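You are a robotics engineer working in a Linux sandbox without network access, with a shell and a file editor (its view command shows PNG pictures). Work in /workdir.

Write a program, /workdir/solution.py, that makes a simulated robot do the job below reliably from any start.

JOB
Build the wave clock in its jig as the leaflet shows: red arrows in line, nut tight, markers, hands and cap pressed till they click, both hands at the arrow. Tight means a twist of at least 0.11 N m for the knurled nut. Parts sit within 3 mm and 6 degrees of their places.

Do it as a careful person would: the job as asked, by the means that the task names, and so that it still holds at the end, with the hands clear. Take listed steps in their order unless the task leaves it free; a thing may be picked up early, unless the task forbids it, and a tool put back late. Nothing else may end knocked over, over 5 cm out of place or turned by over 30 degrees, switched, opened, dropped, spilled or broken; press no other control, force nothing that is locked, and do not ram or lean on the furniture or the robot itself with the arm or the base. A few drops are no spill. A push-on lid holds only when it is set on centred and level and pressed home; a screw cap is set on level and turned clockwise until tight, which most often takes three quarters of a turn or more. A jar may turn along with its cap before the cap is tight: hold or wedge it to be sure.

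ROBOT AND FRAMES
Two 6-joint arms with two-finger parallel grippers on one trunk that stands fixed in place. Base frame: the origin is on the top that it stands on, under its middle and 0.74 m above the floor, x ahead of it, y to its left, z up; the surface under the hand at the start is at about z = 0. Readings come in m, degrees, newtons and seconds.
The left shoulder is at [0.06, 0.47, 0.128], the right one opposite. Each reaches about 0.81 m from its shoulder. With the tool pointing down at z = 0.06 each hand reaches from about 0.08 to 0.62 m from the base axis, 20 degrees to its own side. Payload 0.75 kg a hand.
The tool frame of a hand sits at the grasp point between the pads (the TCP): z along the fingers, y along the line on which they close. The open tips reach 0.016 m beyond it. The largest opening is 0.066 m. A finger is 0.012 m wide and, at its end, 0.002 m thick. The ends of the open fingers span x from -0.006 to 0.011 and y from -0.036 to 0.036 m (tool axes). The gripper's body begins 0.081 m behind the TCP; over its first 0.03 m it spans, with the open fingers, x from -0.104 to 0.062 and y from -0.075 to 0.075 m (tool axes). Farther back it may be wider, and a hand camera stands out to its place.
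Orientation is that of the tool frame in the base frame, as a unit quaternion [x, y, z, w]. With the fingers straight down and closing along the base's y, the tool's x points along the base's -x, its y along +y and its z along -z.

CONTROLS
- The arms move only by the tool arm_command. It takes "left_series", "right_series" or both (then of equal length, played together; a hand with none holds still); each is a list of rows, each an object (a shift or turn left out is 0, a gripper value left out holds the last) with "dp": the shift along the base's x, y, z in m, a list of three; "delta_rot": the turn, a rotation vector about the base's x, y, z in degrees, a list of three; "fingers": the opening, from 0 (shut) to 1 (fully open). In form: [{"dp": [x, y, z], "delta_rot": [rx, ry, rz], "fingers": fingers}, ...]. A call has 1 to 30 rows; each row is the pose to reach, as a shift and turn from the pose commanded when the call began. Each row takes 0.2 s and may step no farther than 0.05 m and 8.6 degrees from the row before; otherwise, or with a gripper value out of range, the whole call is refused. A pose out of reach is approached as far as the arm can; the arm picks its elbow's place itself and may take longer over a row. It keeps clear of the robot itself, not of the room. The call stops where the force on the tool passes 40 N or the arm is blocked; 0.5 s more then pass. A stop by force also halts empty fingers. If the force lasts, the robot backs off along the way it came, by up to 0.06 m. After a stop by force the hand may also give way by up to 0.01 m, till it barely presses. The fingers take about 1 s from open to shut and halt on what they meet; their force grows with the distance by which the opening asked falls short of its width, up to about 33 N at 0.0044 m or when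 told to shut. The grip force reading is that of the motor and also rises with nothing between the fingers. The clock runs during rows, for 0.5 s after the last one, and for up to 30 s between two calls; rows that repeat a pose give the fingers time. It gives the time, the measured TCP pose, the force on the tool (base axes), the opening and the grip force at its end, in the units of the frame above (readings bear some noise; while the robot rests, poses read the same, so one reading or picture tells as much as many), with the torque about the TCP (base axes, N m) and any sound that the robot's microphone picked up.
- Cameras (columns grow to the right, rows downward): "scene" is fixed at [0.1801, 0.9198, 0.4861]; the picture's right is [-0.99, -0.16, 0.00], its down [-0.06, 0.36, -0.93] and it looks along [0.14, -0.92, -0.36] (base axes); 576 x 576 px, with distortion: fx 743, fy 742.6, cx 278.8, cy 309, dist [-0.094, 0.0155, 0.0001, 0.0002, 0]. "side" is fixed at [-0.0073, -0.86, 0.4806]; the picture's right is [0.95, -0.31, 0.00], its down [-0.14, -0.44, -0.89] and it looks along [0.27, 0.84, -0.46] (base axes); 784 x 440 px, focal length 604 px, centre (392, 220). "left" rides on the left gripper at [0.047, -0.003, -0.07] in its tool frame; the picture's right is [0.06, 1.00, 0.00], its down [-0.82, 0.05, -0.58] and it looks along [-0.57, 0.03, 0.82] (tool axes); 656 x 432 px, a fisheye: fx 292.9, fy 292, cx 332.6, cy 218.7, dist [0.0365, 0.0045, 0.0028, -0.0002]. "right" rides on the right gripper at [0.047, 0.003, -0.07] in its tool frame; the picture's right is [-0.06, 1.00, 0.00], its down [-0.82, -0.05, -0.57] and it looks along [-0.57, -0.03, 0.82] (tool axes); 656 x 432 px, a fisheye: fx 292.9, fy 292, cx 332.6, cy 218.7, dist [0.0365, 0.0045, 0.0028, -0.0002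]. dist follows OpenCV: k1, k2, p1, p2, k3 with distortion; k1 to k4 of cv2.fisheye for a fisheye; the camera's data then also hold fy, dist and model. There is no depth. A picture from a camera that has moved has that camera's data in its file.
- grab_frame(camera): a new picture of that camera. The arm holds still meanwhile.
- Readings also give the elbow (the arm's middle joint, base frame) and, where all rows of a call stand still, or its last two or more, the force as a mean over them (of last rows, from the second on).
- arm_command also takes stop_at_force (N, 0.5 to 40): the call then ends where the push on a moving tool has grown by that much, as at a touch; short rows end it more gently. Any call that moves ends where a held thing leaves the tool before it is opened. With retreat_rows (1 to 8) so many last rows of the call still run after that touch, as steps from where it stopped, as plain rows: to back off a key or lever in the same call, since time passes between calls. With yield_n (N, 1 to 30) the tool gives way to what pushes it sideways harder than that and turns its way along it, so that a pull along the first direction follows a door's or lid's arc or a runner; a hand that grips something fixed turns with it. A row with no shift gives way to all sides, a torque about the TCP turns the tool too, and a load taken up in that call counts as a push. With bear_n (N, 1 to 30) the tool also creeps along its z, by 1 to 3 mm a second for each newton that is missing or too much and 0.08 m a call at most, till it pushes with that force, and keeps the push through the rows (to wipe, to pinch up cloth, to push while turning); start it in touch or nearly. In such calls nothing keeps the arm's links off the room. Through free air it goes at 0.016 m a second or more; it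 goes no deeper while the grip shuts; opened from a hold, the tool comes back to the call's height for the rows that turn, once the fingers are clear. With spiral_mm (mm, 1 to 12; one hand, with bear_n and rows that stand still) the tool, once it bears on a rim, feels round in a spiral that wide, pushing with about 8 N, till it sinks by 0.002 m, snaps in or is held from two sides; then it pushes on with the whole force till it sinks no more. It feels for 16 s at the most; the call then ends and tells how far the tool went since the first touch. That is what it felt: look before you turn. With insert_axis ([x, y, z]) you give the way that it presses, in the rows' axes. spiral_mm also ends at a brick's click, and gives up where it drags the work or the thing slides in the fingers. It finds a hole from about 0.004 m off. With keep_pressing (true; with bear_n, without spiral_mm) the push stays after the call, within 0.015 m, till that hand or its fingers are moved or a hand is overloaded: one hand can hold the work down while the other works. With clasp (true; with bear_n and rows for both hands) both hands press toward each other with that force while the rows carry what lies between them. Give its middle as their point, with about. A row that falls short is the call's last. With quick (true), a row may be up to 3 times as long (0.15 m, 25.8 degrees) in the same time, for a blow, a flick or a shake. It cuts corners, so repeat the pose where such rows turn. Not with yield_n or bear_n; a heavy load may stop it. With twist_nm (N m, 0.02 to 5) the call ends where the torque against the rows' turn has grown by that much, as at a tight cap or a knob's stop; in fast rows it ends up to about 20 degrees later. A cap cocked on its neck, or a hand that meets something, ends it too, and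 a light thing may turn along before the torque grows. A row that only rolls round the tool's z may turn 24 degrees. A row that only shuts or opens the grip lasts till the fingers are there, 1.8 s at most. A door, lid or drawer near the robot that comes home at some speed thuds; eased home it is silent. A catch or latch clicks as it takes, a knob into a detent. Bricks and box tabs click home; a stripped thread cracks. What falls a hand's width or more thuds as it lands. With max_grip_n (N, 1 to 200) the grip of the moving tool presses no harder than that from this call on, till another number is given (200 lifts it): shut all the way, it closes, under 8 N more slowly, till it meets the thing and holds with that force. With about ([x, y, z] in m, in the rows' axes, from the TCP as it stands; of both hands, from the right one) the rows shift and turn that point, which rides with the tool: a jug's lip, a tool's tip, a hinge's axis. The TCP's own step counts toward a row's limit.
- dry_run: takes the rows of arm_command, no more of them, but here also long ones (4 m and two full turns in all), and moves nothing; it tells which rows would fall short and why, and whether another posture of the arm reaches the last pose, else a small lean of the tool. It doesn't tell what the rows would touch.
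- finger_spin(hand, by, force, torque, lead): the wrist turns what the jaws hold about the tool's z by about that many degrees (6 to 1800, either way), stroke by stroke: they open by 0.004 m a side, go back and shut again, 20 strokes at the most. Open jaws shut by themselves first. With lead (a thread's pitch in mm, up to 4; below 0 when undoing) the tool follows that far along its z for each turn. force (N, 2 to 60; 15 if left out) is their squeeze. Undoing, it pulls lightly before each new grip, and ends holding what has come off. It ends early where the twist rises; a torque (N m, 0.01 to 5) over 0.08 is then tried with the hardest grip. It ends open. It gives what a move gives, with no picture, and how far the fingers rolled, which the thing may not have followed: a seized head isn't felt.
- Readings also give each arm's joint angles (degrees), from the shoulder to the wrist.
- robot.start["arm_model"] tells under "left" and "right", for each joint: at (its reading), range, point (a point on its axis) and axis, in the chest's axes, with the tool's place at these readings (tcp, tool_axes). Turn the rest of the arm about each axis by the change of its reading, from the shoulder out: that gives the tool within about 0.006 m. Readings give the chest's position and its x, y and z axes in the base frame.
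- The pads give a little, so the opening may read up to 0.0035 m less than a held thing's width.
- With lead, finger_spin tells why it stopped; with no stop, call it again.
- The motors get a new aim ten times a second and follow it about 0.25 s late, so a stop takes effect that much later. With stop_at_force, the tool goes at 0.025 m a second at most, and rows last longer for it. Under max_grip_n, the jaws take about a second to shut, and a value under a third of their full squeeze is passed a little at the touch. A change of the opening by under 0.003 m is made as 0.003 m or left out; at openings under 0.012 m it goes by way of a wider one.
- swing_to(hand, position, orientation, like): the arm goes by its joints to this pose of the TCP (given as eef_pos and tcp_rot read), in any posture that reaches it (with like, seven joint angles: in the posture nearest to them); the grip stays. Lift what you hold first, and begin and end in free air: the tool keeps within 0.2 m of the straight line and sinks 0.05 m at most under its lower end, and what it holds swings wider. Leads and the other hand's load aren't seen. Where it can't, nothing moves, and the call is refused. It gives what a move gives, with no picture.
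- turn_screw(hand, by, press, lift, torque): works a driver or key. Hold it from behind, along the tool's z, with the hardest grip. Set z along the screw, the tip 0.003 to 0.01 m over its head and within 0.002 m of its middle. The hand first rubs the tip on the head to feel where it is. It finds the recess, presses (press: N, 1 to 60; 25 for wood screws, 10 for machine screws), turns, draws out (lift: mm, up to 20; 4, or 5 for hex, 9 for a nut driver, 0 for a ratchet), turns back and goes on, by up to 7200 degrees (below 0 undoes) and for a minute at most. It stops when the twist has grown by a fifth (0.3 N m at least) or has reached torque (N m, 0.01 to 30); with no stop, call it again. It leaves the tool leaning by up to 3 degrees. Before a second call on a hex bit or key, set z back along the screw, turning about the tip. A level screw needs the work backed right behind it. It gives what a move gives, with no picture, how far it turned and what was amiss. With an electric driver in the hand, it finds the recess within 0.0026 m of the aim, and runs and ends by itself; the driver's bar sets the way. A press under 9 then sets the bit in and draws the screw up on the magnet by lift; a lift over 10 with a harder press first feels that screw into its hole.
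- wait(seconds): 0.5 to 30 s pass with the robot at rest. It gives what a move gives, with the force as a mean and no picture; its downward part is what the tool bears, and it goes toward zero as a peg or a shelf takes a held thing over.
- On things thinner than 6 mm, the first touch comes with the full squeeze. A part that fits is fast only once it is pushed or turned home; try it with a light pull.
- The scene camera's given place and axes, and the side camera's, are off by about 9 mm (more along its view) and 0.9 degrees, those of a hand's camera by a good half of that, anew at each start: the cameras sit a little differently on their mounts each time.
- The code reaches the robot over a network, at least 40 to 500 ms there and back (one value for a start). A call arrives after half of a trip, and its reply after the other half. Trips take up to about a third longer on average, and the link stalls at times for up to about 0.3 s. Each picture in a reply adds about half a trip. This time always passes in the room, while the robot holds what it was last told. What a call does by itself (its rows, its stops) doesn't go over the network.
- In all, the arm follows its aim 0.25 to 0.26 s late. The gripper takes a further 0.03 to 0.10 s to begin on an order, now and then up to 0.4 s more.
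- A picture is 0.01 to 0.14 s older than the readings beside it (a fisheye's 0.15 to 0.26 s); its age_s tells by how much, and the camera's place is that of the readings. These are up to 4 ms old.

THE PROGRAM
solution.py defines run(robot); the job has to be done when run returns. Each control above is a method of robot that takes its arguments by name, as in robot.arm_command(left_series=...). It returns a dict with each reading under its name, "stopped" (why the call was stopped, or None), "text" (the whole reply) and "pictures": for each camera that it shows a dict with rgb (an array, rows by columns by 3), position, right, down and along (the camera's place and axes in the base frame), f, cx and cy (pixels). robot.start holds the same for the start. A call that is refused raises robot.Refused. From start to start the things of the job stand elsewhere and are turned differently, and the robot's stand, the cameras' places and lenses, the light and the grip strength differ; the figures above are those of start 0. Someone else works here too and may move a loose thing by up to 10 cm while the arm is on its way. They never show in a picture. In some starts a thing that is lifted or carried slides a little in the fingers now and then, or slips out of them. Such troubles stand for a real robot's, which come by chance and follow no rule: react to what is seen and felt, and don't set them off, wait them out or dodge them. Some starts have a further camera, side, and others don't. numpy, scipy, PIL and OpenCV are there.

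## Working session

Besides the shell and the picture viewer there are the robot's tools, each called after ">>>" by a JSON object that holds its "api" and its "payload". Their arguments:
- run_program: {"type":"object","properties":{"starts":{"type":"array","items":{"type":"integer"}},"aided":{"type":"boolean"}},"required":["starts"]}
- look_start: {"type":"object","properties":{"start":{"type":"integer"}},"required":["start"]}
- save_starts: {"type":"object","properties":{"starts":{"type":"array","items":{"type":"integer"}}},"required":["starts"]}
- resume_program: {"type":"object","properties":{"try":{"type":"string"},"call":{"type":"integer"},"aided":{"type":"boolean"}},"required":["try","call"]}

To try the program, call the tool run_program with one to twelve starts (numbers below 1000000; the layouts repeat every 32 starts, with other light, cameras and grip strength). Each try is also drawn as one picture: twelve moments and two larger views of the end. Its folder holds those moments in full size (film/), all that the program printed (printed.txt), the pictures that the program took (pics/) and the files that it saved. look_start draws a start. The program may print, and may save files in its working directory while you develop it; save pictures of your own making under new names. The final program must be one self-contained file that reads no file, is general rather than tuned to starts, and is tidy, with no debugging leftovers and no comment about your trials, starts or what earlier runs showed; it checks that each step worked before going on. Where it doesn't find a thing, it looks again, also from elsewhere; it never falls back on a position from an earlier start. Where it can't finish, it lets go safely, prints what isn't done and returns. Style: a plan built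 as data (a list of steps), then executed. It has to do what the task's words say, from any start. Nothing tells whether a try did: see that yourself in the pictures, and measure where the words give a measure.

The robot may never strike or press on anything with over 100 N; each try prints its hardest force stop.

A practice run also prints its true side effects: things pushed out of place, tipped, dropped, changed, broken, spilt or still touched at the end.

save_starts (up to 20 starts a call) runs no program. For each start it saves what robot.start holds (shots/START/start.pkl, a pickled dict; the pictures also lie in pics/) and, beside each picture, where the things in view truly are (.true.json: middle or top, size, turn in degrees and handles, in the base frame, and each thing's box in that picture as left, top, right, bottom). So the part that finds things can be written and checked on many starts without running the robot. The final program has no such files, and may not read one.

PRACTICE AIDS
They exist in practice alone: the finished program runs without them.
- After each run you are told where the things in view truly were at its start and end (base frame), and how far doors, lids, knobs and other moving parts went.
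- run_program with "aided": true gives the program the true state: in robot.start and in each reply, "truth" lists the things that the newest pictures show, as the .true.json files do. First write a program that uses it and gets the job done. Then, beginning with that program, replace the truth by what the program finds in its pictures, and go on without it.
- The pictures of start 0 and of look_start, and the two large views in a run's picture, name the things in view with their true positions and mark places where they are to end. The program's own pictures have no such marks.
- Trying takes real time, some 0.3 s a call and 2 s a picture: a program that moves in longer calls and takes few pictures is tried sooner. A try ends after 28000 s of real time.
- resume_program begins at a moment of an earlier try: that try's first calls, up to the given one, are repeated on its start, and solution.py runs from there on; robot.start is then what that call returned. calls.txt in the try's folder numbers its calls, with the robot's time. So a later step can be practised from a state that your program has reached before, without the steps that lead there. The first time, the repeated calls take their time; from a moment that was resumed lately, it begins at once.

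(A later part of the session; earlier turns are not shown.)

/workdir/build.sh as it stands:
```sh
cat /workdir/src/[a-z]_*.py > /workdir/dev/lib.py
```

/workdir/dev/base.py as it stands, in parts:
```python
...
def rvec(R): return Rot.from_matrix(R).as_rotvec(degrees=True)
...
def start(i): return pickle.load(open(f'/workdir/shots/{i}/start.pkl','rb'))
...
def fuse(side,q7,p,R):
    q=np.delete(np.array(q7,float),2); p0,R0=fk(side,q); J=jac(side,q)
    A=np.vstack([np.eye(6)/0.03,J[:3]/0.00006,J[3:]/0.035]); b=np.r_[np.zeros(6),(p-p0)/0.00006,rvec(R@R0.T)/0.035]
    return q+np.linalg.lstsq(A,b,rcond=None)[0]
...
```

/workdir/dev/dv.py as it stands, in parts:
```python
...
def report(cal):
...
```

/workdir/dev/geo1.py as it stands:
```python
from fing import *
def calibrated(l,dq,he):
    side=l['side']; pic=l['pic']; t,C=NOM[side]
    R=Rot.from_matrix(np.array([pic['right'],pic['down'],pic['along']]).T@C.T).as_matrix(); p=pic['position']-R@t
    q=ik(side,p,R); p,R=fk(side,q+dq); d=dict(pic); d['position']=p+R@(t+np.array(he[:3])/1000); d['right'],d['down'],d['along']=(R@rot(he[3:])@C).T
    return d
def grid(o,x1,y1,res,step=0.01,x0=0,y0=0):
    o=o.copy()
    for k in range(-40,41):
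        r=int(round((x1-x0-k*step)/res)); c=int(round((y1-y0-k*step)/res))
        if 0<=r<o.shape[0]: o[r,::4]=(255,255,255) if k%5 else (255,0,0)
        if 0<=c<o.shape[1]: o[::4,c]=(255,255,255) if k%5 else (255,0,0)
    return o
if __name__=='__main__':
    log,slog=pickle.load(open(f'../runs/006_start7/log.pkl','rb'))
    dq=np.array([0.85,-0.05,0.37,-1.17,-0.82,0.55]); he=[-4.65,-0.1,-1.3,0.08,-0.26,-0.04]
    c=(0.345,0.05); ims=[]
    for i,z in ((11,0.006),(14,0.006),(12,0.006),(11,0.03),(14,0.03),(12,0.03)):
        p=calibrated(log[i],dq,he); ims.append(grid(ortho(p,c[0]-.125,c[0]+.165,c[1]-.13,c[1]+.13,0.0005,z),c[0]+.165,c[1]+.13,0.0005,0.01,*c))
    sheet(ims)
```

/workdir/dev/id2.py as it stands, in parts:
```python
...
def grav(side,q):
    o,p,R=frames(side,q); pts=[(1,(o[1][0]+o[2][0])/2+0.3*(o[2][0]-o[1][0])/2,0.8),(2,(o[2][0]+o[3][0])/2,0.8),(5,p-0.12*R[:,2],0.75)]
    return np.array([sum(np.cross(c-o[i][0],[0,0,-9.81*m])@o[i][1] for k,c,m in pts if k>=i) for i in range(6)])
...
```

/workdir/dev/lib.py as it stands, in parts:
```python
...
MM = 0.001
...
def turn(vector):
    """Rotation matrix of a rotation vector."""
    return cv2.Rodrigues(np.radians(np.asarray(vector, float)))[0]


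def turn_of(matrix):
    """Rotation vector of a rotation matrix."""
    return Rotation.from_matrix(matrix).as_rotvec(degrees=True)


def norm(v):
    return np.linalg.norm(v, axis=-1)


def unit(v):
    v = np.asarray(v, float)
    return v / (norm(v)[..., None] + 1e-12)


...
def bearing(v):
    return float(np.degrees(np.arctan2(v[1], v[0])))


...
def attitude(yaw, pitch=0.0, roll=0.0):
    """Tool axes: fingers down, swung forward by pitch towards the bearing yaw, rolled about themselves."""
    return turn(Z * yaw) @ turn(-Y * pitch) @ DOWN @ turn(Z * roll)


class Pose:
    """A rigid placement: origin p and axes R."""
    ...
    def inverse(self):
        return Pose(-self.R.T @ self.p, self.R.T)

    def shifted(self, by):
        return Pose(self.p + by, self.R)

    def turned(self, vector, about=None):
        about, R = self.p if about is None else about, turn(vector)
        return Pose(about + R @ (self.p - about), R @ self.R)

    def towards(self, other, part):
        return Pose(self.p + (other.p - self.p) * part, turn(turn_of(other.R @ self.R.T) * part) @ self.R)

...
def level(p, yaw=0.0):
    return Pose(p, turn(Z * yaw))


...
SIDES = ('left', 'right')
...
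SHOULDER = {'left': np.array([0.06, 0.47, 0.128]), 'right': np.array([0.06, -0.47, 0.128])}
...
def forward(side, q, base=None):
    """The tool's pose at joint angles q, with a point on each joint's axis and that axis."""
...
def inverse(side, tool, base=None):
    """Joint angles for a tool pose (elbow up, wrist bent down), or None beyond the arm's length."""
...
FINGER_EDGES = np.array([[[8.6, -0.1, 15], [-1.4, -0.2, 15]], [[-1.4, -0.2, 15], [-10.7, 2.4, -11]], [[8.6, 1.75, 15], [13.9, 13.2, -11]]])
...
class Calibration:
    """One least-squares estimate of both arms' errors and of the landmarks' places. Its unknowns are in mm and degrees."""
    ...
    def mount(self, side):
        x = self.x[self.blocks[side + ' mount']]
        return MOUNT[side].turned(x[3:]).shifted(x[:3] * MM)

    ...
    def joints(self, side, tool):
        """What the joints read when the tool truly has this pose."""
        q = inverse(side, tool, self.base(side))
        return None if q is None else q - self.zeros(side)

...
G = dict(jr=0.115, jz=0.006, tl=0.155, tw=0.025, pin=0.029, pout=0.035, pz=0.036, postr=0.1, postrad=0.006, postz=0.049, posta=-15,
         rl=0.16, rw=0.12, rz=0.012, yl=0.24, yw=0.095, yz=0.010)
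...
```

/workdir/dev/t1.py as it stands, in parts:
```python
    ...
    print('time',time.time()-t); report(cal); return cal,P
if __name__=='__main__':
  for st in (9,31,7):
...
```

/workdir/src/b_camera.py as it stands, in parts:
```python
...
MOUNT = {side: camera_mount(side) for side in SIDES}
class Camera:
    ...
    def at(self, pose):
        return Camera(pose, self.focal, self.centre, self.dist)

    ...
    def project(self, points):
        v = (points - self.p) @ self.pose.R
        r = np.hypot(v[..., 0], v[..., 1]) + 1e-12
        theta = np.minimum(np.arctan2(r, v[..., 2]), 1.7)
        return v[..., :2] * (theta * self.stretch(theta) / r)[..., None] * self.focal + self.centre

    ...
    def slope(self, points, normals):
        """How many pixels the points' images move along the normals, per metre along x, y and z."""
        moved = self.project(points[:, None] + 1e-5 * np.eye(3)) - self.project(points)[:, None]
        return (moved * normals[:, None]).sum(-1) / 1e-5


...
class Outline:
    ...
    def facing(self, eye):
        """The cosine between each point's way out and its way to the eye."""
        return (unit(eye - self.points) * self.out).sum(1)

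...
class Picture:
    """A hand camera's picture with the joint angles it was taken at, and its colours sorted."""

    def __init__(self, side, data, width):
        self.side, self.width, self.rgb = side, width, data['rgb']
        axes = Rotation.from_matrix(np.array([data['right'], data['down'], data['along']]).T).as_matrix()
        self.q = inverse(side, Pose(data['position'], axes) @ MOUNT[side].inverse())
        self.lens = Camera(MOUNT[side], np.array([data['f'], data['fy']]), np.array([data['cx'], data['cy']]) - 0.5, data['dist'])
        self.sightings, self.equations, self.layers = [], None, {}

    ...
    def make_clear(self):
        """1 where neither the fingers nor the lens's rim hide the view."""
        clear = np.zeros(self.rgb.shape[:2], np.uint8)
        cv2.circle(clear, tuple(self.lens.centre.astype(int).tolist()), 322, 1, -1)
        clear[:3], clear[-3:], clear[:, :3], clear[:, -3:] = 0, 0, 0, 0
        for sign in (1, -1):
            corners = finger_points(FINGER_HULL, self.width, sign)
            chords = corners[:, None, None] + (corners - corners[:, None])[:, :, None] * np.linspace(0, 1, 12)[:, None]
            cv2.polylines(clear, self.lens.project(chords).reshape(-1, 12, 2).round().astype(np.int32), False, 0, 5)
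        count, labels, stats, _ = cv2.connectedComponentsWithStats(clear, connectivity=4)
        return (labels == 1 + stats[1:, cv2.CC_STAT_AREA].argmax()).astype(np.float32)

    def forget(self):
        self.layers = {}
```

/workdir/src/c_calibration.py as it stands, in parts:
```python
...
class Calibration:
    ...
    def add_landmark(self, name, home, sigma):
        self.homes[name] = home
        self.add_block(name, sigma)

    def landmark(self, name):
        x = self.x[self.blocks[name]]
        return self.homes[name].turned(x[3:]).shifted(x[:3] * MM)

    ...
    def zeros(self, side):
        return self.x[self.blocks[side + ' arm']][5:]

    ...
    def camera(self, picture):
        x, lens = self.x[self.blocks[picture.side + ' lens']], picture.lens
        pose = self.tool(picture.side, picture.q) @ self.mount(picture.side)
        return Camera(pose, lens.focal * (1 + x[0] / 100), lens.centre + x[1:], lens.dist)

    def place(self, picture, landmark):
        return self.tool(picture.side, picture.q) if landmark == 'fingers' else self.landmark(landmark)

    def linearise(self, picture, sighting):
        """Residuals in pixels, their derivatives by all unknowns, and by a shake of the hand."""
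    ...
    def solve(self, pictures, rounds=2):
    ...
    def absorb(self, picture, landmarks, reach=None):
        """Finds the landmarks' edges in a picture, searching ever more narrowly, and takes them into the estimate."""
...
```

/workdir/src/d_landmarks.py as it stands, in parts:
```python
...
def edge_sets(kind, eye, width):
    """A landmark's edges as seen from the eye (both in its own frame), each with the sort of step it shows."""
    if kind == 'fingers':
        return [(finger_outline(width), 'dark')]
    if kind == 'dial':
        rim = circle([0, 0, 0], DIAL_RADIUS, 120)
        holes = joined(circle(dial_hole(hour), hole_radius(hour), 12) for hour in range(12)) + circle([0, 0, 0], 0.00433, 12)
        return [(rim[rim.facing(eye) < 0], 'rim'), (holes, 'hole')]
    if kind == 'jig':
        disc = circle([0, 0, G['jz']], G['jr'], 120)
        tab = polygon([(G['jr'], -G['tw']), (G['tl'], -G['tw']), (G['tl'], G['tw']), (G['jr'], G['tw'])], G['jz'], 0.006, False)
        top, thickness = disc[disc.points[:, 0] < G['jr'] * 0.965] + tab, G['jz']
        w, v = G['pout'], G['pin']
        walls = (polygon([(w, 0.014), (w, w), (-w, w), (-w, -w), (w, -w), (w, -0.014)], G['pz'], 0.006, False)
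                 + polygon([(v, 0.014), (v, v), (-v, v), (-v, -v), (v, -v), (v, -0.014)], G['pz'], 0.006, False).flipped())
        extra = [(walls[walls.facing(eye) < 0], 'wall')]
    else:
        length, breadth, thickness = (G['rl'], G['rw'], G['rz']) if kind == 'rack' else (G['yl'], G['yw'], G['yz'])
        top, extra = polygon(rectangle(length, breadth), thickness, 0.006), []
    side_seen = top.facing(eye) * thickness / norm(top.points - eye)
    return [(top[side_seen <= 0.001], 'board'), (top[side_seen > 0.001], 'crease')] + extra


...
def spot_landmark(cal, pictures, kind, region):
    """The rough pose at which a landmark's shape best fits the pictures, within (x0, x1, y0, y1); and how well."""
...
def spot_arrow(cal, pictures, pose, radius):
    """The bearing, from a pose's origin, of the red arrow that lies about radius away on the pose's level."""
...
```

View /workdir/tmp/m.png

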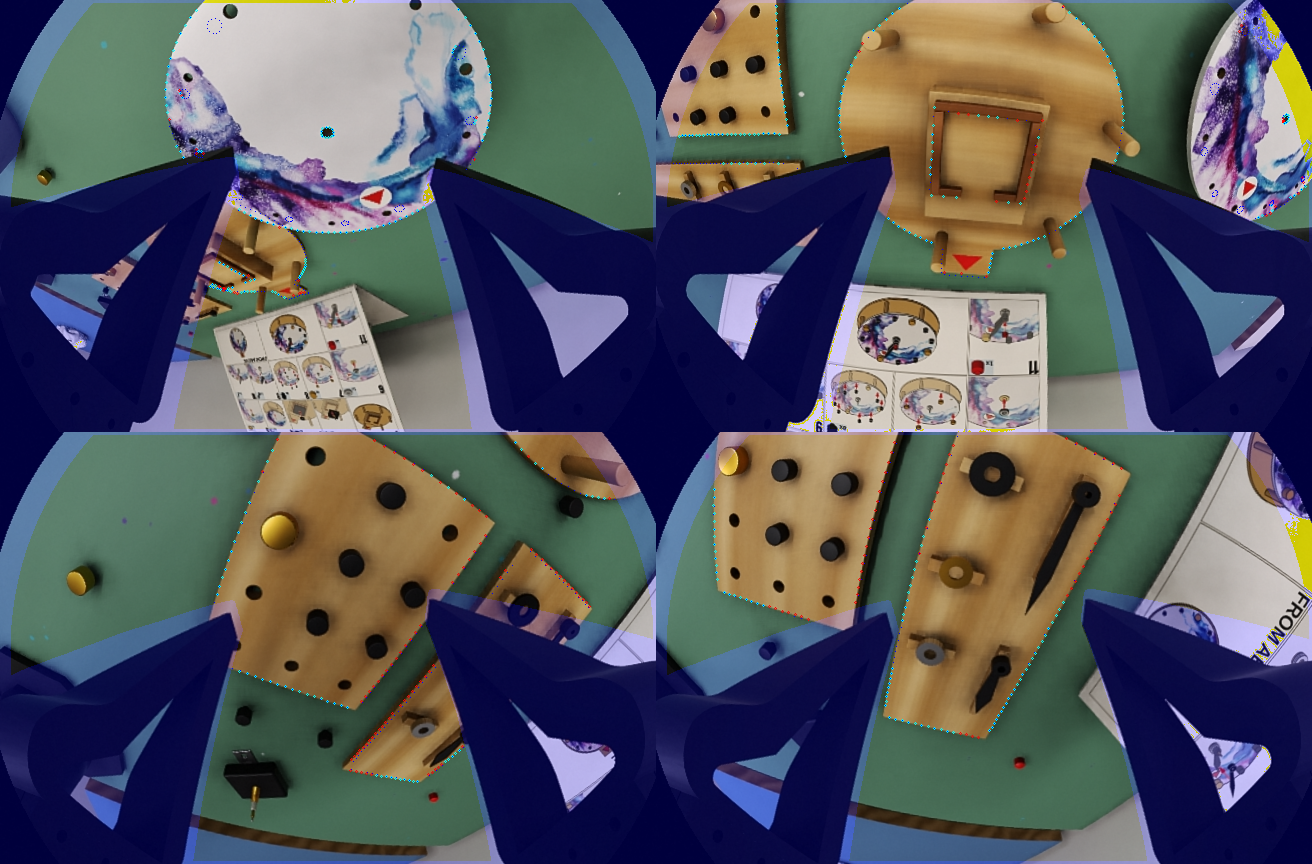

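```bash
cd /workdir/dev; cat > lag1.py <<'EOF'
from id2 import *
for st in (7,9,0):
    log,_=pickle.load(open(f'../runs/007_start{st}/log.pkl','rb'))
    Q=np.array([fuse('left',l['q'],l['p'],l['R']) for l in log]); C=np.array([ik('left',l['cp'],l['cR']) for l in log]); T=np.array([grav('left',q) for q in Q])
    # direction of the last part of the path
    D=[]
    for a,b in zip(log,log[1:]):
        rv=rvec(b['cR']@a['cR'].T); d=b['cp']-a['cp']; D.append(ik('left',b['cp'],b['cR'])-ik('left',a['cp']+d*.8,rot(rv*.8)@a['cR']))
    D=np.array(D); lag=(C-Q)[1:]; T=T[1:]
    for j in range(6):
        m=abs(D[:,j])>0.7; s=np.sign(D[m,j]); A=np.c_[s,np.ones(m.sum()),T[m,j],s*abs(T[m,j])][:,:(4 if j in(1,2,3,4) else 2)]
        x=np.linalg.lstsq(A,lag[m,j],rcond=None)[0]; print(st,j+1,m.sum(),x.round(3),'res',(lag[m,j]-A@x).std().round(3),'tau',T[m,j].mean().round(2),T[m,j].std().round(2))
    F=np.array([l['F'] for l in log]); print('F',F.mean(0),F.std(0))
EOF
python3 lag1.py
```

```text
7 1 51 [-0.039 -0.099] res 0.404 tau 0.0 0.0
7 2 53 [ 0.046  0.293 -0.103  0.089] res 0.437 tau 3.69 1.66
7 3 52 [ 0.794 -3.186  1.204 -0.161] res 0.279 tau 2.98 0.27
7 4 62 [ 0.207 -0.131 -2.72  -0.571] res 0.468 tau -0.15 0.23
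7 5 53 [ 0.166 -0.906 -1.535 -0.031] res 0.367 tau -0.22 0.16
7 6 64 [-0.067 -0.39 ] res 0.946 tau -0.0 0.0
F [ 0.4775 -0.1737 -0.5688] [3.6979 2.8374 1.5781]
9 1 51 [0.022 0.067] res 0.468 tau 0.0 0.0
9 2 50 [ 0.125  0.206 -0.136  0.088] res 0.411 tau 3.84 1.57
9 3 51 [ 0.759 -2.114  0.933 -0.17 ] res 0.305 tau 3.01 0.25
9 4 63 [ 0.088 -0.175 -2.791 -0.094] res 0.522 tau -0.1 0.25
9 5 52 [ 0.206 -0.929 -1.724 -0.22 ] res 0.445 tau -0.2 0.16
9 6 65 [-0.068 -0.103] res 1.177 tau 0.0 0.0
F [ 0.4663 -0.0138 -0.2725] [4.0148 2.9516 1.6329]
0 1 50 [ 0.018 -0.162] res 0.39 tau 0.0 0.0
0 2 51 [-0.091  0.481 -0.154  0.124] res 0.412 tau 3.79 1.62
0 3 52 [ 0.724 -3.204  1.162 -0.146] res 0.317 tau 3.01 0.25
0 4 61 [ 0.2   -0.116 -2.722 -0.403] res 0.448 tau -0.15 0.23
0 5 51 [ 0.367 -0.96  -1.962 -0.678] res 0.416 tau -0.21 0.15
0 6 65 [-0.028 -0.474] res 0.96 tau -0.0 0.0
F [ 0.3263  0.05   -0.5112] [3.8948 2.7627 1.5786]
```

```bash
cd /workdir/dev; cat > lag1.py <<'EOF'
from id2 import *
for st in (7,9,0):
    log,_=pickle.load(open(f'../runs/007_start{st}/log.pkl','rb')); s0=start(st)
    Q=np.array([fuse('left',l['q'],l['p'],l['R']) for l in log])[1:]; T=np.array([grav('left',q) for q in Q])
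    D=[]
    for a,b in zip(log,log[1:]):
        rv=rvec(b['cR']@a['cR'].T); d=b['cp']-a['cp']; D.append(ik('left',b['cp'],b['cR'])-ik('left',a['cp']+d*.8,rot(rv*.8)@a['cR']))
    D=np.array(D); m=abs(D)>0.7; s=np.sign(D)
    def f(z,show=False):
        C=np.array([ik('left',l['cp']+z[:3]/1000,l['cR']@rot(z[3:])) for l in log])[1:]; lag=C-Q; out=[]
        for j in range(6):
            k=m[:,j]; A=np.c_[s[k,j],T[k,j],s[k,j]*abs(T[k,j])][:,:(3 if j in(1,2,3,4) else 1)]
            x=np.linalg.lstsq(A,lag[k,j],rcond=None)[0]; out.append(lag[k,j]-A@x)
            if show: print('  J',j+1,x.round(3),'res',out[-1].std().round(3))
        return np.concatenate(out)
    z=least_squares(f,np.zeros(6),diff_step=None,x_scale=1,jac='3-point').x; f(z,True)
    R0=Rot.from_quat(s0['left_tcp_rot']).as_matrix(); print(st,z.round(2),'cmd0',np.array(s0['left_eef_pos'])+z[:3]/1000,rvec(R0@rot(z[3:])@DOWN.T).round(2),'tau0',grav('left',np.delete(s0['left_joint angles'],2)).round(2))
EOF
python3 lag1.py
```

```text
  J 1 [0.066] res 0.207
  J 2 [ 0.293 -0.149  0.05 ] res 0.175
  J 3 [ 0.179 -0.148  0.054] res 0.213
  J 4 [ 0.169 -0.769  0.043] res 0.132
  J 5 [ 0.241 -0.373 -0.155] res 0.185
  J 6 [0.2] res 0.221
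7 [ 0.21 -0.06  5.43  0.02 -0.85 -0.01] cmd0 [0.3965 0.4692 0.2567] [ 0.1  -0.16 -0.1 ] tau0 [ 0.    4.18  3.37  0.   -0.01  0.  ]
  J 1 [0.107] res 0.126
  J 2 [ 0.351 -0.14   0.046] res 0.156
  J 3 [ 0.244 -0.133  0.032] res 0.144
  J 4 [ 0.121 -0.787  0.262] res 0.136
  J 5 [ 0.208 -0.226 -0.016] res 0.136
  J 6 [0.2] res 0.191
9 [ 1.62 -0.32  5.22  0.   -0.89  0.04] cmd0 [0.397  0.4696 0.2087] [ 0.11 -0.21 -0.27] tau0 [ 0.    4.17  3.36  0.   -0.01  0.  ]
  J 1 [0.158] res 0.182
  J 2 [ 0.25  -0.149  0.065] res 0.181
  J 3 [ 0.146 -0.158  0.061] res 0.174
  J 4 [ 0.128 -0.828  0.123] res 0.104
  J 5 [ 0.361 -0.35  -0.451] res 0.166
  J 6 [0.242] res 0.219
0 [-0.44 -0.42  5.25  0.02 -0.88  0.07] cmd0 [0.3968 0.4688 0.306 ] [ 0.09 -0.19 -0.07] tau0 [ 0.    4.27  3.28  0.   -0.01 -0.  ]
```

```bash
cd /workdir/src; cat > e_arm.py <<'EOF'


# ---------------------------------------------------------------- moving an arm

FULL_OPENING = 0.066
JOINT_RANGE = np.array([[-170, 170], [-95, 68], [20, 172], [-165, 165], [12, 122], [-168, 168]])


class Setback(Exception):
    """A step did not work out; it may be tried again."""


def in_range(q):
    return q is not None and bool(np.all((q > JOINT_RANGE[:, 0]) & (q < JOINT_RANGE[:, 1])))


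def joint_lag(side, q):
    """How far the joints trail their command: by weight, and by friction in either direction."""
    tool, points, axes = forward(side, q)
    weights = ((1, 0.35 * points[1] + 0.65 * points[2], 7.8), (2, (points[2] + points[3]) / 2, 7.8), (5, tool([0, 0, -0.12]), 7.4))
    load = sum((np.cross(at - points, -Z * weight) * axes).sum(1) * (np.arange(6) <= last) for last, at, weight in weights)
    return -load * [0, 0.146, 0.146, 0.8, 0.3, 0], np.array([0.1, 0.3, 0.19, 0.15, 0.22, 0.2]) + np.abs(load) * [0, 0.053, 0.05, 0.1, 0, 0]


def between(start, goal, step=0.036, swing=6.0):
    """Poses along the straight way from start to goal, eased at both ends."""
    count = max(norm(goal.p - start.p) / step, norm(turn_of(goal.R @ start.R.T)) / swing)
    if count <= 1:
        return [goal]
    speeds = np.r_[0.45, np.ones(int(np.ceil(count - 1))), 0.5, 0.2]
    return [start.towards(goal, part) for part in np.cumsum(speeds) / speeds.sum()]


class Arm:
    """One arm. Its poses are true ones: the calibration and the joints' lag are allowed for."""

    def __init__(self, robot, side, cal):
        self.robot, self.side, self.cal = robot, side, cal
        self.read(robot.start)
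        self.command = forward(side, self.q)[0].shifted(Z * 0.0053).turned(Y * -0.87)
        self.doubt = 1.0

    def read(self, reply):
        self.reply = reply
        self.width, self.force = reply[self.side + '_grip_width'], np.array(reply[self.side + '_contact_force'])
        told = Pose(reply[self.side + '_eef_pos'], Rotation.from_quat(reply[self.side + '_tcp_rot']).as_matrix())
        q = np.delete(np.array(reply[self.side + '_joint angles'], float), 2)
        tool, points, axes = forward(self.side, q)
        J = np.vstack([np.eye(6) / 0.04, np.radians(np.cross(axes, tool.p - points)).T / 0.00008, axes.T / 0.04])
        self.q = q + np.linalg.lstsq(J, np.r_[np.zeros(6), (told.p - tool.p) / 0.00008, turn_of(told.R @ tool.R.T) / 0.04], rcond=None)[0]

    @property
    def pose(self):
        return self.cal.tool(self.side, self.q)

    def reaches(self, pose):
        return in_range(self.cal.joints(self.side, pose))

    def send(self, commands, opening=None, **options):
        rows = [{'dp': (c.p - self.command.p).tolist(), 'delta_rot': turn_of(c.R @ self.command.R.T).tolist()} for c in commands]
        if opening is not None:
            rows = [dict(row, fingers=float(np.clip(opening / FULL_OPENING, 0, 1))) for row in rows]
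        self.read(self.robot.arm_command(**{self.side + '_series': rows}, **options))
        self.command = commands[-1]
        return self.reply

    def lose_track(self):
        """After a call that ended by itself the commanded pose has to be guessed, then learnt from the next moves."""
        self.command, self.doubt = forward(self.side, self.q + joint_lag(self.side, self.q)[0])[0], 1.0

    def commands_for(self, poses):
        """The commands that take the tool through these poses, and the way each joint turns last."""
        commands, before, way = [], self.q, np.zeros(6)
        for pose in poses:
            q = self.cal.joints(self.side, pose)
            if q is None:
                raise Setback(f'the {self.side} arm cannot reach {pose.p.round(3)}')
            moving = np.abs(q - before) > [0.025, 0.04, 0.04, 0.08, 0.08, 0.15]
            way, before = np.where(moving, np.sign(q - before), way), np.where(moving, q, before)
            sag, friction = joint_lag(self.side, q)
            goal, last = forward(self.side, q + sag + way * friction)[0], (commands or [self.command])[-1]
            pieces = int(max(norm(goal.p - last.p) / 0.049, norm(turn_of(goal.R @ last.R.T)) / 8.4)) + 1
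            commands += [last.towards(goal, (k + 1) / pieces) for k in range(pieces)]
        return commands, way

    def follow(self, poses, opening=None, rest=1, free=True, **options):
        """Moves through the poses. A move through free air also corrects the idea of the commanded pose."""
        start = self.q
        commands, way = self.commands_for(poses)
        commands += commands[-1:] * rest
        for k in range(0, len(commands), 30):
            if self.send(commands[k:k + 30], opening, **options)['stopped']:
                self.lose_track()
                return False
        told = inverse(self.side, self.command)
        if free and told is not None:
            sag, friction = joint_lag(self.side, self.q)
            lag = told - self.q - sag
            moved = (np.abs(self.q - start) > 0.1) & (way != 0)
            self.command = forward(self.side, told - self.doubt * (lag - np.where(moved, way * friction, np.clip(lag, -friction, friction))))[0]
            self.doubt = max(0.25, self.doubt * 0.6)
        return True

    def go(self, *goals, step=0.036, **options):
        poses = [pose for a, b in zip((self.pose,) + goals, goals) for pose in between(a, b, step, step / 0.006)]
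        if not self.follow(poses, **options):
            raise Setback(f'the {self.side} arm was stopped: {self.reply["stopped"]}')

    def settle(self, goal, within=0.0008, height=0.0015, tries=6, point=(0, 0, 0)):
        """Corrects until a point of the tool is within a level distance, and a height, of where the goal puts it."""
        for _ in range(tries):
            miss = self.pose(point) - goal(point)
            if norm(miss[:2]) < within and abs(miss[2]) < height:
                return True
            self.go(goal, rest=0)
        return False

    def fingers(self, opening, rows=3, **options):
        self.send([self.command] * rows, opening, **options)

    def look(self):
        return Picture(self.side, self.robot.grab_frame(camera=self.side)['pictures'][self.side], self.width, self.cal)

    def view_of(self, target, distance, pitch=0.0, roll=0.0, yaw=0.0, off=18.0):
        """The tool pose from which the camera sees a target at a distance, off degrees from the fingers' direction."""
        R = attitude(bearing(target - SHOULDER[self.side]) + yaw, pitch, roll)
        return Pose(target - distance * R @ turn(-Y * off) @ Z - R @ MOUNT[self.side].p, R)
EOF
python3 - <<'EOF'
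s=open('b_camera.py').read()
s=s.replace("""    def __init__(self, side, data, width):
        self.side, self.width, self.rgb = side, width, data['rgb']""","""    def __init__(self, side, data, width, cal):
        self.side, self.width, self.rgb, self.cal = side, width, data['rgb'], cal""")
s=s.replace("cv2.polylines(clear, self.lens.project(chords)","cv2.polylines(clear, self.lens.at(self.cal.mount(self.side)).project(chords)")
open('b_camera.py','w').write(s)
s=open('d_landmarks.py').read()
s=s.replace("""    if kind == 'dial':
        rim = circle""","""    if kind in ('disc', 'dial'):
        rim = circle""")
s=s.replace("return [(rim[rim.facing(eye) < 0], 'rim'), (holes, 'hole')]","return [(rim[rim.facing(eye) < 0], 'rim')] + [(holes, 'hole')] * (kind == 'dial')")
open('d_landmarks.py','w').write(s)
EOF
sh ../build.sh; cd ..; cat > solution.py <<'EOF'
import sys,time,pickle; sys.path.insert(0,'/workdir/dev')
from lib import *
class Rec:
    def __init__(s,r): s.r=r; s.start=r.start; s.log=[]; s.tag=''
    def __getattr__(s,n):
        def f(**k):
            o=getattr(s.r,n)(**k); s.log.append((n,s.tag,k,o)); return o
        return f
def run(robot):
    robot=Rec(robot); cal=Calibration(); A={s:Arm(robot,s,cal) for s in SIDES}; pics=[]; errs=[]
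    rng=np.random.default_rng(2)
    tr={t['name']:np.array(t['centre']) for t in robot.start['truth']}
    def snap(a,tag):
        pics.append((a.side,robot.grab_frame(camera=a.side)['pictures'][a.side],a.width,tag))
    def ok(a,g): return all(a.reaches(p) and abs(cal.joints(a.side,p)[3])<100 for p in between(a.pose,g))
    def views(a,T,n,tag,d=(0.14,0.3),zmin=0.09,jit=0.02,pitch=(-30,35)):
        k=0
        for _ in range(5000):
            g=a.view_of(T+rng.normal(size=3)*[jit,jit,0],rng.uniform(*d),rng.uniform(*pitch),rng.uniform(-110,110),rng.uniform(-60,60))
            if g.p[2]<zmin or g.p[0]>0.44 or norm(g.p[:2])<0.24 or g([0.06,0,-0.07])[2]<0.11 or g([-0.1,0,-0.08])[2]<0.11 or g([-0.1,0,-0.08])[0]>0.55 or not ok(a,g): continue
            a.go(g,rest=2); errs.append(a.pose.p-g.p); snap(a,tag); k+=1
            if k==n: break
    for a in A.values():
        a.go(Pose([0.36,SHOULDER[a.side][1]*0.9,0.22],attitude(0,-15,0)))
        for f in (0.066,0.04,0.02,0.009,0.0):
            a.fingers(f,5); snap(a,'fing' if f else 'closed')
        a.fingers(0.066,5)
    L,R=A['left'],A['right']; N=tr['brass washer']; J=np.array([N[0]-0.06,0.05,0.02])
    L.go(L.view_of(tr['poured clock dial'],0.28,-5),rest=2); snap(L,'dial')
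    views(L,tr['poured clock dial'],10,'dial',zmin=0.12)
    L.go(L.view_of(J,0.33,-5),rest=2); snap(L,'jig')
    views(L,J,16,'jig',zmin=0.11)
    L.go(Pose([0.3,0.35,0.2],attitude(-25)))
    K=np.array([N[0]-0.117,-0.19,0.01])
    R.go(R.view_of(K,0.34,-10),rest=2); snap(R,'tray')
    views(R,K,14,'tray',zmin=0.06); views(R,N+[0.02,0,0],14,'parts',zmin=0.06)
    views(R,N+[0.03,0.04,0],5,'close',d=(0.11,0.14),zmin=0.055,jit=0.005,pitch=(-10,20));views(R,N+[0.03,-0.06,0],5,'close',d=(0.11,0.14),zmin=0.055,jit=0.005,pitch=(-10,20))
    R.go(R.view_of(K,0.25,0)); views(R,tr['clock movement'],7,'mov',d=(0.14,0.2),zmin=0.09,jit=0.005,pitch=(0,40))
    R.go(R.view_of(K,0.3,0)); views(R,J,8,'jig',zmin=0.11)
    print('ff err',(np.sqrt(np.mean(np.square(errs),0))*1000).round(1))
    g=Pose([0.25,-0.1,0.12],attitude(60)); R.go(g); R.settle(g)
    def series(name,fn,n=8):
        out=[]
        for k in range(n): fn(k); out.append((R.pose.p-g.p)*1000)
        print(name,np.round(out,1).tolist())
    series('zero',lambda k:R.send([R.command]))
    series('tiny',lambda k:R.send([R.command.shifted(Z*1e-5)]))
    series('fing',lambda k:R.fingers(0.03+0.01*(k%2)),4)
    series('servo',lambda k:R.go(g,rest=0),10)
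    series('updown',lambda k:(R.go(g.shifted(Z*0.012),rest=0),R.go(g,step=0.004)),8)
    pickle.dump((pics,[(n,t,k,o) for n,t,k,o in robot.log if n!='grab_frame']),open('log.pkl','wb'))
EOF
```

```text
(no output)
```

>>> {"api": "run_program", "payload": {"starts": [7,12], "aided": true}}

```text
start 7: the program ran to its end; ended at 458 s after 241 calls; force stops 0; side effects: none; picture: runs/008_start7/film.png
truly, at the start (base frame, m): clock movement middle [0.312, -0.411, 0.027], turned 35.0 degrees; poured clock dial middle [0.262, 0.298, 0.043], turned -95.0 degrees; rubber washer middle [0.407, -0.141, 0.018], turned -88.0 degrees; brass washer middle [0.408, -0.201, 0.017], turned -88.0 degrees; knurled nut middle [0.41, -0.261, 0.019], turned -88.0 degrees; large hour marker middle [0.095, -0.017, 0.008], turned -29.0 degrees; large hour marker middle [0.252, -0.17, 0.014], turned -90.0 degrees; large hour marker middle [0.21, -0.12, 0.008], turned -91.0 degrees; large hour marker middle [0.136, -0.248, 0.008], turned -51.0 degrees; small hour marker middle [0.292, -0.13, 0.014], turned -90.0 degrees; small hour marker middle [0.292, -0.17, 0.014], turned -90.0 degrees; small hour marker middle [0.292, -0.21, 0.014], turned -90.0 degrees; small hour marker middle [0.277, -0.317, 0.008], turned -36.0 degrees; small hour marker middle [0.394, -0.067, 0.008], turned 31.0 degrees; small hour marker middle [0.332, -0.17, 0.014], turned -90.0 degrees; small hour marker middle [0.332, -0.21, 0.014], turned -90.0 degrees
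truly, at the end (base frame, m): clock movement middle [0.312, -0.411, 0.027], turned 35.0 degrees; poured clock dial middle [0.262, 0.298, 0.043], turned -95.0 degrees; rubber washer middle [0.407, -0.141, 0.018], turned -88.0 degrees; brass washer middle [0.408, -0.201, 0.017], turned -88.0 degrees; knurled nut middle [0.41, -0.261, 0.019], turned -88.0 degrees; large hour marker middle [0.095, -0.017, 0.008], turned -29.0 degrees; large hour marker middle [0.252, -0.17, 0.014], turned -90.0 degrees; large hour marker middle [0.21, -0.12, 0.008], turned -91.0 degrees; large hour marker middle [0.136, -0.248, 0.008], turned -51.0 degrees; small hour marker middle [0.292, -0.13, 0.014], turned -90.0 degrees; small hour marker middle [0.292, -0.17, 0.014], turned -90.0 degrees; small hour marker middle [0.292, -0.21, 0.014], turned -90.0 degrees; small hour marker middle [0.277, -0.317, 0.008], turned -36.0 degrees; small hour marker middle [0.394, -0.067, 0.008], turned 31.0 degrees; small hour marker middle [0.332, -0.17, 0.014], turned -90.0 degrees; small hour marker middle [0.332, -0.21, 0.014], turned -90.0 degrees
ff err [0.7 0.9 1.1]
zero [[-0.4, 0.5, 1.1], [-0.6, 0.5, 0.8], [-0.6, 0.4, 0.6], [-0.6, 0.4, 0.4], [-0.5, 0.1, 0.3], [-0.5, 0.0, 0.1], [-0.6, -0.0, -0.1], [-0.6, -0.2, -0.2]]
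tiny [[-0.5, -0.2, -0.6], [-0.5, -0.2, -0.7], [-0.5, -0.2, -0.9], [-0.5, -0.3, -1.0], [-0.5, -0.3, -1.1], [-0.5, -0.3, -1.5], [-0.6, -0.5, -1.6], [-0.6, -0.5, -1.7]]
fing [[-0.6, 0.2, -2.4], [-0.6, 0.2, -2.5], [-0.8, -0.3, -2.5], [-0.5, -0.5, -2.4]]
servo [[-0.4, -0.5, -1.0], [0.5, 0.6, 1.3], [0.2, -0.1, -0.1], [0.2, -0.1, -0.1], [0.2, -0.0, -0.1], [0.3, 0.1, -0.0], [0.3, 0.1, -0.0], [-0.4, -1.1, 0.0], [0.0, -0.2, 0.3], [0.5, 0.2, -0.6]]
updown [[-0.1, 1.0, 1.6], [0.3, 1.3, 2.3], [0.8, 1.1, 1.0], [-0.1, 0.3, 0.2], [0.2, 0.2, 1.5], [0.1, 0.2, 1.1], [0.8, -0.3, 1.8], [-0.1, 1.1, 0.6]]

start 12: the program ran to its end; ended at 421 s after 239 calls; force stops 0; side effects: none; picture: runs/008_start12/film.png
truly, at the start (base frame, m): clock movement middle [0.249, -0.315, 0.027], turned 20.0 degrees; poured clock dial middle [0.305, 0.4, 0.043], turned -106.0 degrees; rubber washer middle [0.368, -0.098, 0.018], turned -90.0 degrees; brass washer middle [0.367, -0.158, 0.017], turned -90.0 degrees; knurled nut middle [0.367, -0.218, 0.019], turned -90.0 degrees; large hour marker middle [0.134, 0.019, 0.008], turned 58.0 degrees; large hour marker middle [0.202, -0.12, 0.014], turned -90.0 degrees; large hour marker middle [0.053, -0.092, 0.008], turned -91.0 degrees; large hour marker middle [0.202, -0.2, 0.014], turned -90.0 degrees; small hour marker middle [0.171, 0.028, 0.008], turned 164.0 degrees; small hour marker middle [0.242, -0.12, 0.014], turned -90.0 degrees; small hour marker middle [0.242, -0.16, 0.014], turned -90.0 degrees; small hour marker middle [0.242, -0.2, 0.014], turned -90.0 degrees; small hour marker middle [0.213, -0.037, 0.008], turned -114.0 degrees; small hour marker middle [0.406, -0.01, 0.008], turned 130.0 degrees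; small hour marker middle [0.282, -0.16, 0.014], turned -90.0 degrees
truly, at the end (base frame, m): clock movement middle [0.249, -0.315, 0.027], turned 20.0 degrees; poured clock dial middle [0.305, 0.4, 0.043], turned -106.0 degrees; rubber washer middle [0.368, -0.098, 0.018], turned -90.0 degrees; brass washer middle [0.367, -0.158, 0.017], turned -90.0 degrees; knurled nut middle [0.367, -0.218, 0.019], turned -90.0 degrees; large hour marker middle [0.134, 0.019, 0.008], turned 58.0 degrees; large hour marker middle [0.202, -0.12, 0.014], turned -90.0 degrees; large hour marker middle [0.053, -0.092, 0.008], turned -91.0 degrees; large hour marker middle [0.202, -0.2, 0.014], turned -90.0 degrees; small hour marker middle [0.171, 0.028, 0.008], turned 164.0 degrees; small hour marker middle [0.242, -0.12, 0.014], turned -90.0 degrees; small hour marker middle [0.242, -0.16, 0.014], turned -90.0 degrees; small hour marker middle [0.242, -0.2, 0.014], turned -90.0 degrees; small hour marker middle [0.213, -0.037, 0.008], turned -114.0 degrees; small hour marker middle [0.406, -0.01, 0.008], turned 130.0 degrees; small hour marker middle [0.282, -0.16, 0.014], turned -90.0 degrees
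ff err [0.7 0.7 0.8]
zero [[0.0, -0.6, -0.5], [-0.1, -0.7, -0.5], [-0.1, -0.8, -0.4], [-0.2, -0.9, -0.4], [-0.3, -0.9, -0.3], [-0.4, -1.1, -0.2], [-0.4, -1.2, -0.1], [-0.4, -1.2, -0.1]]
tiny [[-0.5, -1.2, -0.0], [-0.5, -1.3, 0.1], [-0.5, -1.3, 0.2], [-0.7, -1.5, 0.6], [-0.6, -1.5, 0.6], [-0.7, -1.6, 0.7], [-0.7, -1.6, 0.8], [-0.7, -1.6, 0.9]]
fing [[-0.7, -1.6, 1.1], [-0.7, -1.8, 1.2], [-0.7, -1.8, 1.4], [-0.6, -1.8, 1.5]]
servo [[-0.4, -0.8, 0.6], [-0.3, -0.6, 0.6], [-0.2, -0.4, 0.7], [-0.1, -0.1, 0.1], [-0.1, 0.0, -0.0], [0.0, 0.1, 0.1], [0.0, 0.1, 0.2], [-0.1, -0.3, 0.3], [-0.1, -0.0, 0.3], [0.0, 0.4, 0.3]]
updown [[0.5, 0.1, 0.5], [0.2, 0.4, 1.6], [0.0, 0.4, 1.4], [-0.4, 0.8, 1.3], [0.1, 0.6, 0.4], [-0.6, 0.0, 2.6], [0.1, 0.2, 1.8], [-0.4, 0.2, 1.2]]
```

```bash
cd /workdir/dev; cat > t2.py <<'EOF'
from dv import *
def calib(st,show=True):
    pics,_=pickle.load(open(f'../runs/008_start{st}/log.pkl','rb'))
    cal=Calibration(); P=[]
    for side,d,w,tag in pics: P.append(Picture(side,d,w,cal)); P[-1].tag=tag
    for p in P:
        if p.tag=='fing' and p.width>0.03: cal.absorb(p,['fingers']); p.forget()
    for p in P:
        if p.tag=='fing' and p.width<0.03: cal.absorb(p,['fingers']); p.forget()
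    def first(p,kind,region):
        pose,sc=spot_landmark(cal,[p],kind,region); n='disc' if kind=='dial' else kind
        cal.add_landmark(n,pose,[30,30,.01,.01,.01,8]); cal.absorb(p,[n])
        if kind=='dial':
            pose=cal.landmark('disc'); cal.add_landmark('dial',level(pose.p,spot_arrow(cal,[p],pose,0.07)),[30,30,.01,.01,.01,8]); p.sightings=[]; cal.absorb(p,['dial'],5)
    tag=lambda t,side: [p for p in P if p.tag==t and p.side==side]
    first(tag('dial','left')[0],'dial',(0.05,0.5,0.15,0.5))
    for p in tag('dial','left'): cal.absorb(p,['dial']); p.forget()
    first(tag('jig','left')[0],'jig',(0.1,0.5,-0.1,0.2))
    for p in tag('jig','left'): cal.absorb(p,['jig','dial']); p.forget()
    first(tag('tray','right')[0],'rack',(0.1,0.45,-0.4,-0.05)); r=cal.landmark('rack').p
    first(tag('tray','right')[0],'tray',(r[0]+0.06,0.6,-0.4,-0.05))
    for p in tag('tray','right')+tag('parts','right'): cal.absorb(p,['rack','tray']); p.forget()
    for p in tag('jig','right'): cal.absorb(p,['rack','tray','jig']); p.forget()
    for p in P:
        if p.tag not in ('fing','closed'): cal.absorb(p,['rack','tray','jig','dial']); p.forget()
    cal.solve(cal.pictures)
    if show: report(cal)
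    return cal,P
def group(g):
    k=g.landmark; P=g.points; x,y=P[:,0],P[:,1]
    if k=='dial': return np.where(np.hypot(x,y)>0.105,'rim','hole')
    if k=='fingers': return np.array(['f']*len(P))
    if k=='jig':
        if g.sort=='wall': return np.where(np.maximum(abs(x),abs(y))>(G['pin']+G['pout'])/2,'pout','pin')
        return np.where(abs(x-G['tl'])<1e-6,'tl',np.where(abs(abs(y)-G['tw'])<1e-6,'tw','jr'))
    L=G['rl'] if k=='rack' else G['yl']; return np.where(abs(abs(x)-L/2)<1e-6,k[0]+'l',k[0]+'w')
def outward(name,P):
    if name in('jr',): return unit(P*[1,1,0])
    if name in('rl','tl'): return np.sign(P)*X
    if name in('rw','tw'): return np.sign(P)*Y
    if name in('pin','pout'): return np.sign(P)*np.where((abs(P[:,0])>abs(P[:,1]))[:,None],X,Y)
if __name__=='__main__':
    C=[calib(st) for st in (7,12)]; pickle.dump(C,open('../tmp/c8.pkl','wb'))
    names=['jig jr','jig tl','jig tw','jig pin','jig pout','rack rl','rack rw','tray tl','tray tw','z jig','z wall','z rack','z tray','b hole','b rim','b board','b crease','b wall','b dark']+['f%d'%i for i in range(8)]
    n0=len(C[0][0].x); N=2*n0+len(names); dx=np.zeros(N); data=[]
    for ci,(cal,P) in enumerate(C):
        for p in cal.pictures:
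            rows=[]
            for g in p.sightings:
                if not len(g.points): continue
                r,J,sh=cal.linearise(p,g); pl=cal.place(p,g.landmark); sl=cal.camera(p).slope(pl(g.points),g.normals)@pl.R*MM
                Jg=np.zeros((len(r),len(names))); gr=group(g); Jg[:,names.index('b '+g.sort)]=1
                for nm in np.unique(gr):
                    key=g.landmark+' '+nm
                    if key in names: Jg[gr==nm,names.index(key)]=(sl*outward(nm,g.points)).sum(1)[gr==nm]
                if g.landmark in('jig','rack','tray'): Jg[:,names.index('z '+('wall' if g.sort=='wall' else g.landmark))]=sl[:,2]
                if g.landmark=='fingers':
                    q=g.points*1000; yy=abs(q[:,1])-p.width*500; tip=abs(q[:,2]-FINGER_EDGES[0,0,2])<1e-3; back=~tip&(q[:,0]>5); far=~tip&~back; u=(FINGER_EDGES[0,0,2]-q[:,2])/26; sy=sl[:,1]*np.sign(q[:,1])
                    Jg[:,-8:]=np.c_[sl[:,2]*tip,sl[:,0]*far,sl[:,0]*far*u,sy*far,sy*far*u,sl[:,0]*back,sy*back,sy*back*u]
                Jf=np.zeros((len(r),N)); Jf[:,ci*n0:(ci+1)*n0]=J; Jf[:,2*n0:]=Jg; rows.append(np.c_[r,Jf,sh]/0.4)
            if rows: data.append(np.vstack(rows))
    sig=np.r_[C[0][0].sigma,C[1][0].sigma,[5]*13,[1]*6,[3]*8]; x0=np.r_[C[0][0].x,C[1][0].x,np.zeros(len(names))]
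    for it in range(8):
        A=np.diag(sig**-2.); b=-x0/sig**2
        for D in data:
            r=D[:,0]+D[:,1:-6]@dx; w=1/np.sqrt(1+(r/1.5)**2); M=D[:,:-6]*w[:,None]; S=D[:,-6:]*w[:,None]; mx=S.T@M
            H=M.T@M-mx.T@np.linalg.solve(S.T@S+np.eye(6),mx); A+=H[1:,1:]; b-=H[1:,0]
        dx=np.linalg.solve(A,b)
    sd=np.sqrt(np.diag(np.linalg.inv(A)))
    for i,nm in enumerate(names): print(nm,'%.2f+-%.2f'%(dx[2*n0+i],sd[2*n0+i]),end='; ')
    print(); 
    for ci in (0,1):
        for k,b in C[ci][0].blocks.items():
            if k not in C[ci][0].homes: print(k,(x0+dx)[ci*n0+b].round(2))
EOF
time python3 t2.py | grep -v '^\(left\|right\).*+-' 
```

```text
disc [260. 300.  46.] 0.0 +- [30.   30.    0.01  0.01  0.01  8.  ]
dial [264.6 299.9  46. ] -5.05 +- [5.26 4.9  0.01 0.01 0.01 0.45]
jig [353.5  51.4  -0.1] 0.02 +- [4.72 5.14 0.01 0.01 0.01 0.45]
rack [ 295.8 -189.4   -0. ] -89.8 +- [4.92 4.98 0.01 0.01 0.01 0.45]
tray [ 437.  -227.2    0. ] -88.18 +- [5.02 5.44 0.01 0.01 0.01 0.45]
   ('dial', 'hole') 1873 med 0.13 mad 0.31;   ('dial', 'rim') 1091 med -0.18 mad 0.29;   ('fingers', 'dark') 484 med 0.03 mad 0.14;   ('jig', 'board') 2882 med 0.19 mad 0.34;   ('jig', 'crease') 342 med 0.23 mad 0.34;   ('jig', 'wall') 1520 med -0.23 mad 0.43;   ('rack', 'board') 2064 med 0.15 mad 0.39;   ('rack', 'crease') 739 med 0.22 mad 0.25;   ('tray', 'board') 2365 med -0.57 mad 0.52;   ('tray', 'crease') 353 med -1.91 mad 0.34;
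disc [300. 412.  46.] 0.0 +- [30.   30.    0.01  0.01  0.01  8.  ]
dial [313.7 397.6  46. ] -16.3 +- [5.62 5.03 0.01 0.01 0.01 0.45]
jig [307.3  97.4  -0. ] -0.56 +- [4.76 5.01 0.01 0.01 0.01 0.45]
rack [ 249.  -143.3    0. ] -90.05 +- [4.84 4.87 0.01 0.01 0.01 0.45]
tray [ 397.5 -188.4   -0. ] -90.74 +- [4.93 5.29 0.01 0.01 0.01 0.45]
   ('dial', 'hole') 1681 med 0.20 mad 0.27;   ('dial', 'rim') 947 med -0.18 mad 0.26;   ('fingers', 'dark') 491 med 0.02 mad 0.14;   ('jig', 'board') 2635 med 0.11 mad 0.23;   ('jig', 'crease') 309 med 0.10 mad 0.24;   ('jig', 'wall') 1412 med -0.25 mad 0.35;   ('rack', 'board') 1988 med 0.07 mad 0.22;   ('rack', 'crease') 901 med 0.14 mad 0.29;   ('tray', 'board') 2065 med -0.32 mad 0.51;   ('tray', 'crease') 490 med -1.79 mad 0.18;
jig jr -0.46+-0.03; jig tl -5.41+-0.14; jig tw -0.48+-0.04; jig pin -0.86+-0.03; jig pout 0.37+-0.03; rack rl -0.22+-0.02; rack rw -0.21+-0.02; tray tl 4.41+-0.04; tray tw 2.13+-0.02; z jig -0.29+-0.05; z wall -0.64+-0.06; z rack -0.03+-0.06; z tray -2.17+-0.07; b hole -0.17+-0.01; b rim 0.16+-0.01; b board -0.13+-0.02; b crease 0.09+-0.02; b wall -0.13+-0.04; b dark 0.02+-0.06; f0 0.60+-0.11; f1 -0.15+-0.12; f2 -0.15+-0.19; f3 0.07+-0.04; f4 0.06+-0.06; f5 0.04+-0.05; f6 0.47+-0.11; f7 -0.27+-0.08; 
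left arm [ 0.81 -1.32 -0.04  0.09 -0.7   0.05  0.61  0.06 -0.7  -0.71  0.77]
left mount [-4.76 -0.03 -0.11  0.08 -0.06  0.1 ]
left lens [-0.08 -0.04  0.16]
right arm [-1.96  0.93  0.21 -0.06 -0.4   0.45  0.17  0.46 -1.04 -2.88  1.26]
right mount [1.58 1.49 1.18 0.04 0.37 0.75]
right lens [-0.01 -0.32  0.5 ]
left arm [ 0.67  0.05 -0.6  -0.12 -0.   -0.32 -0.1  -0.09  1.82 -2.62 -0.45]
left mount [-0.67  2.4  -2.47  0.29 -0.23 -0.01]
left lens [ 0.05 -0.13  0.59]
right arm [-1.17 -1.6  -0.41  0.07 -0.5  -0.29  0.72 -0.37 -0.05 -1.66 -4.81]
right mount [ 6.22  1.42 -4.63  0.19 -0.27  0.2 ]
right lens [ 0.1  -0.58  0.37]
real	0m19.307s
user	0m21.182s
sys	0m1.403s
```

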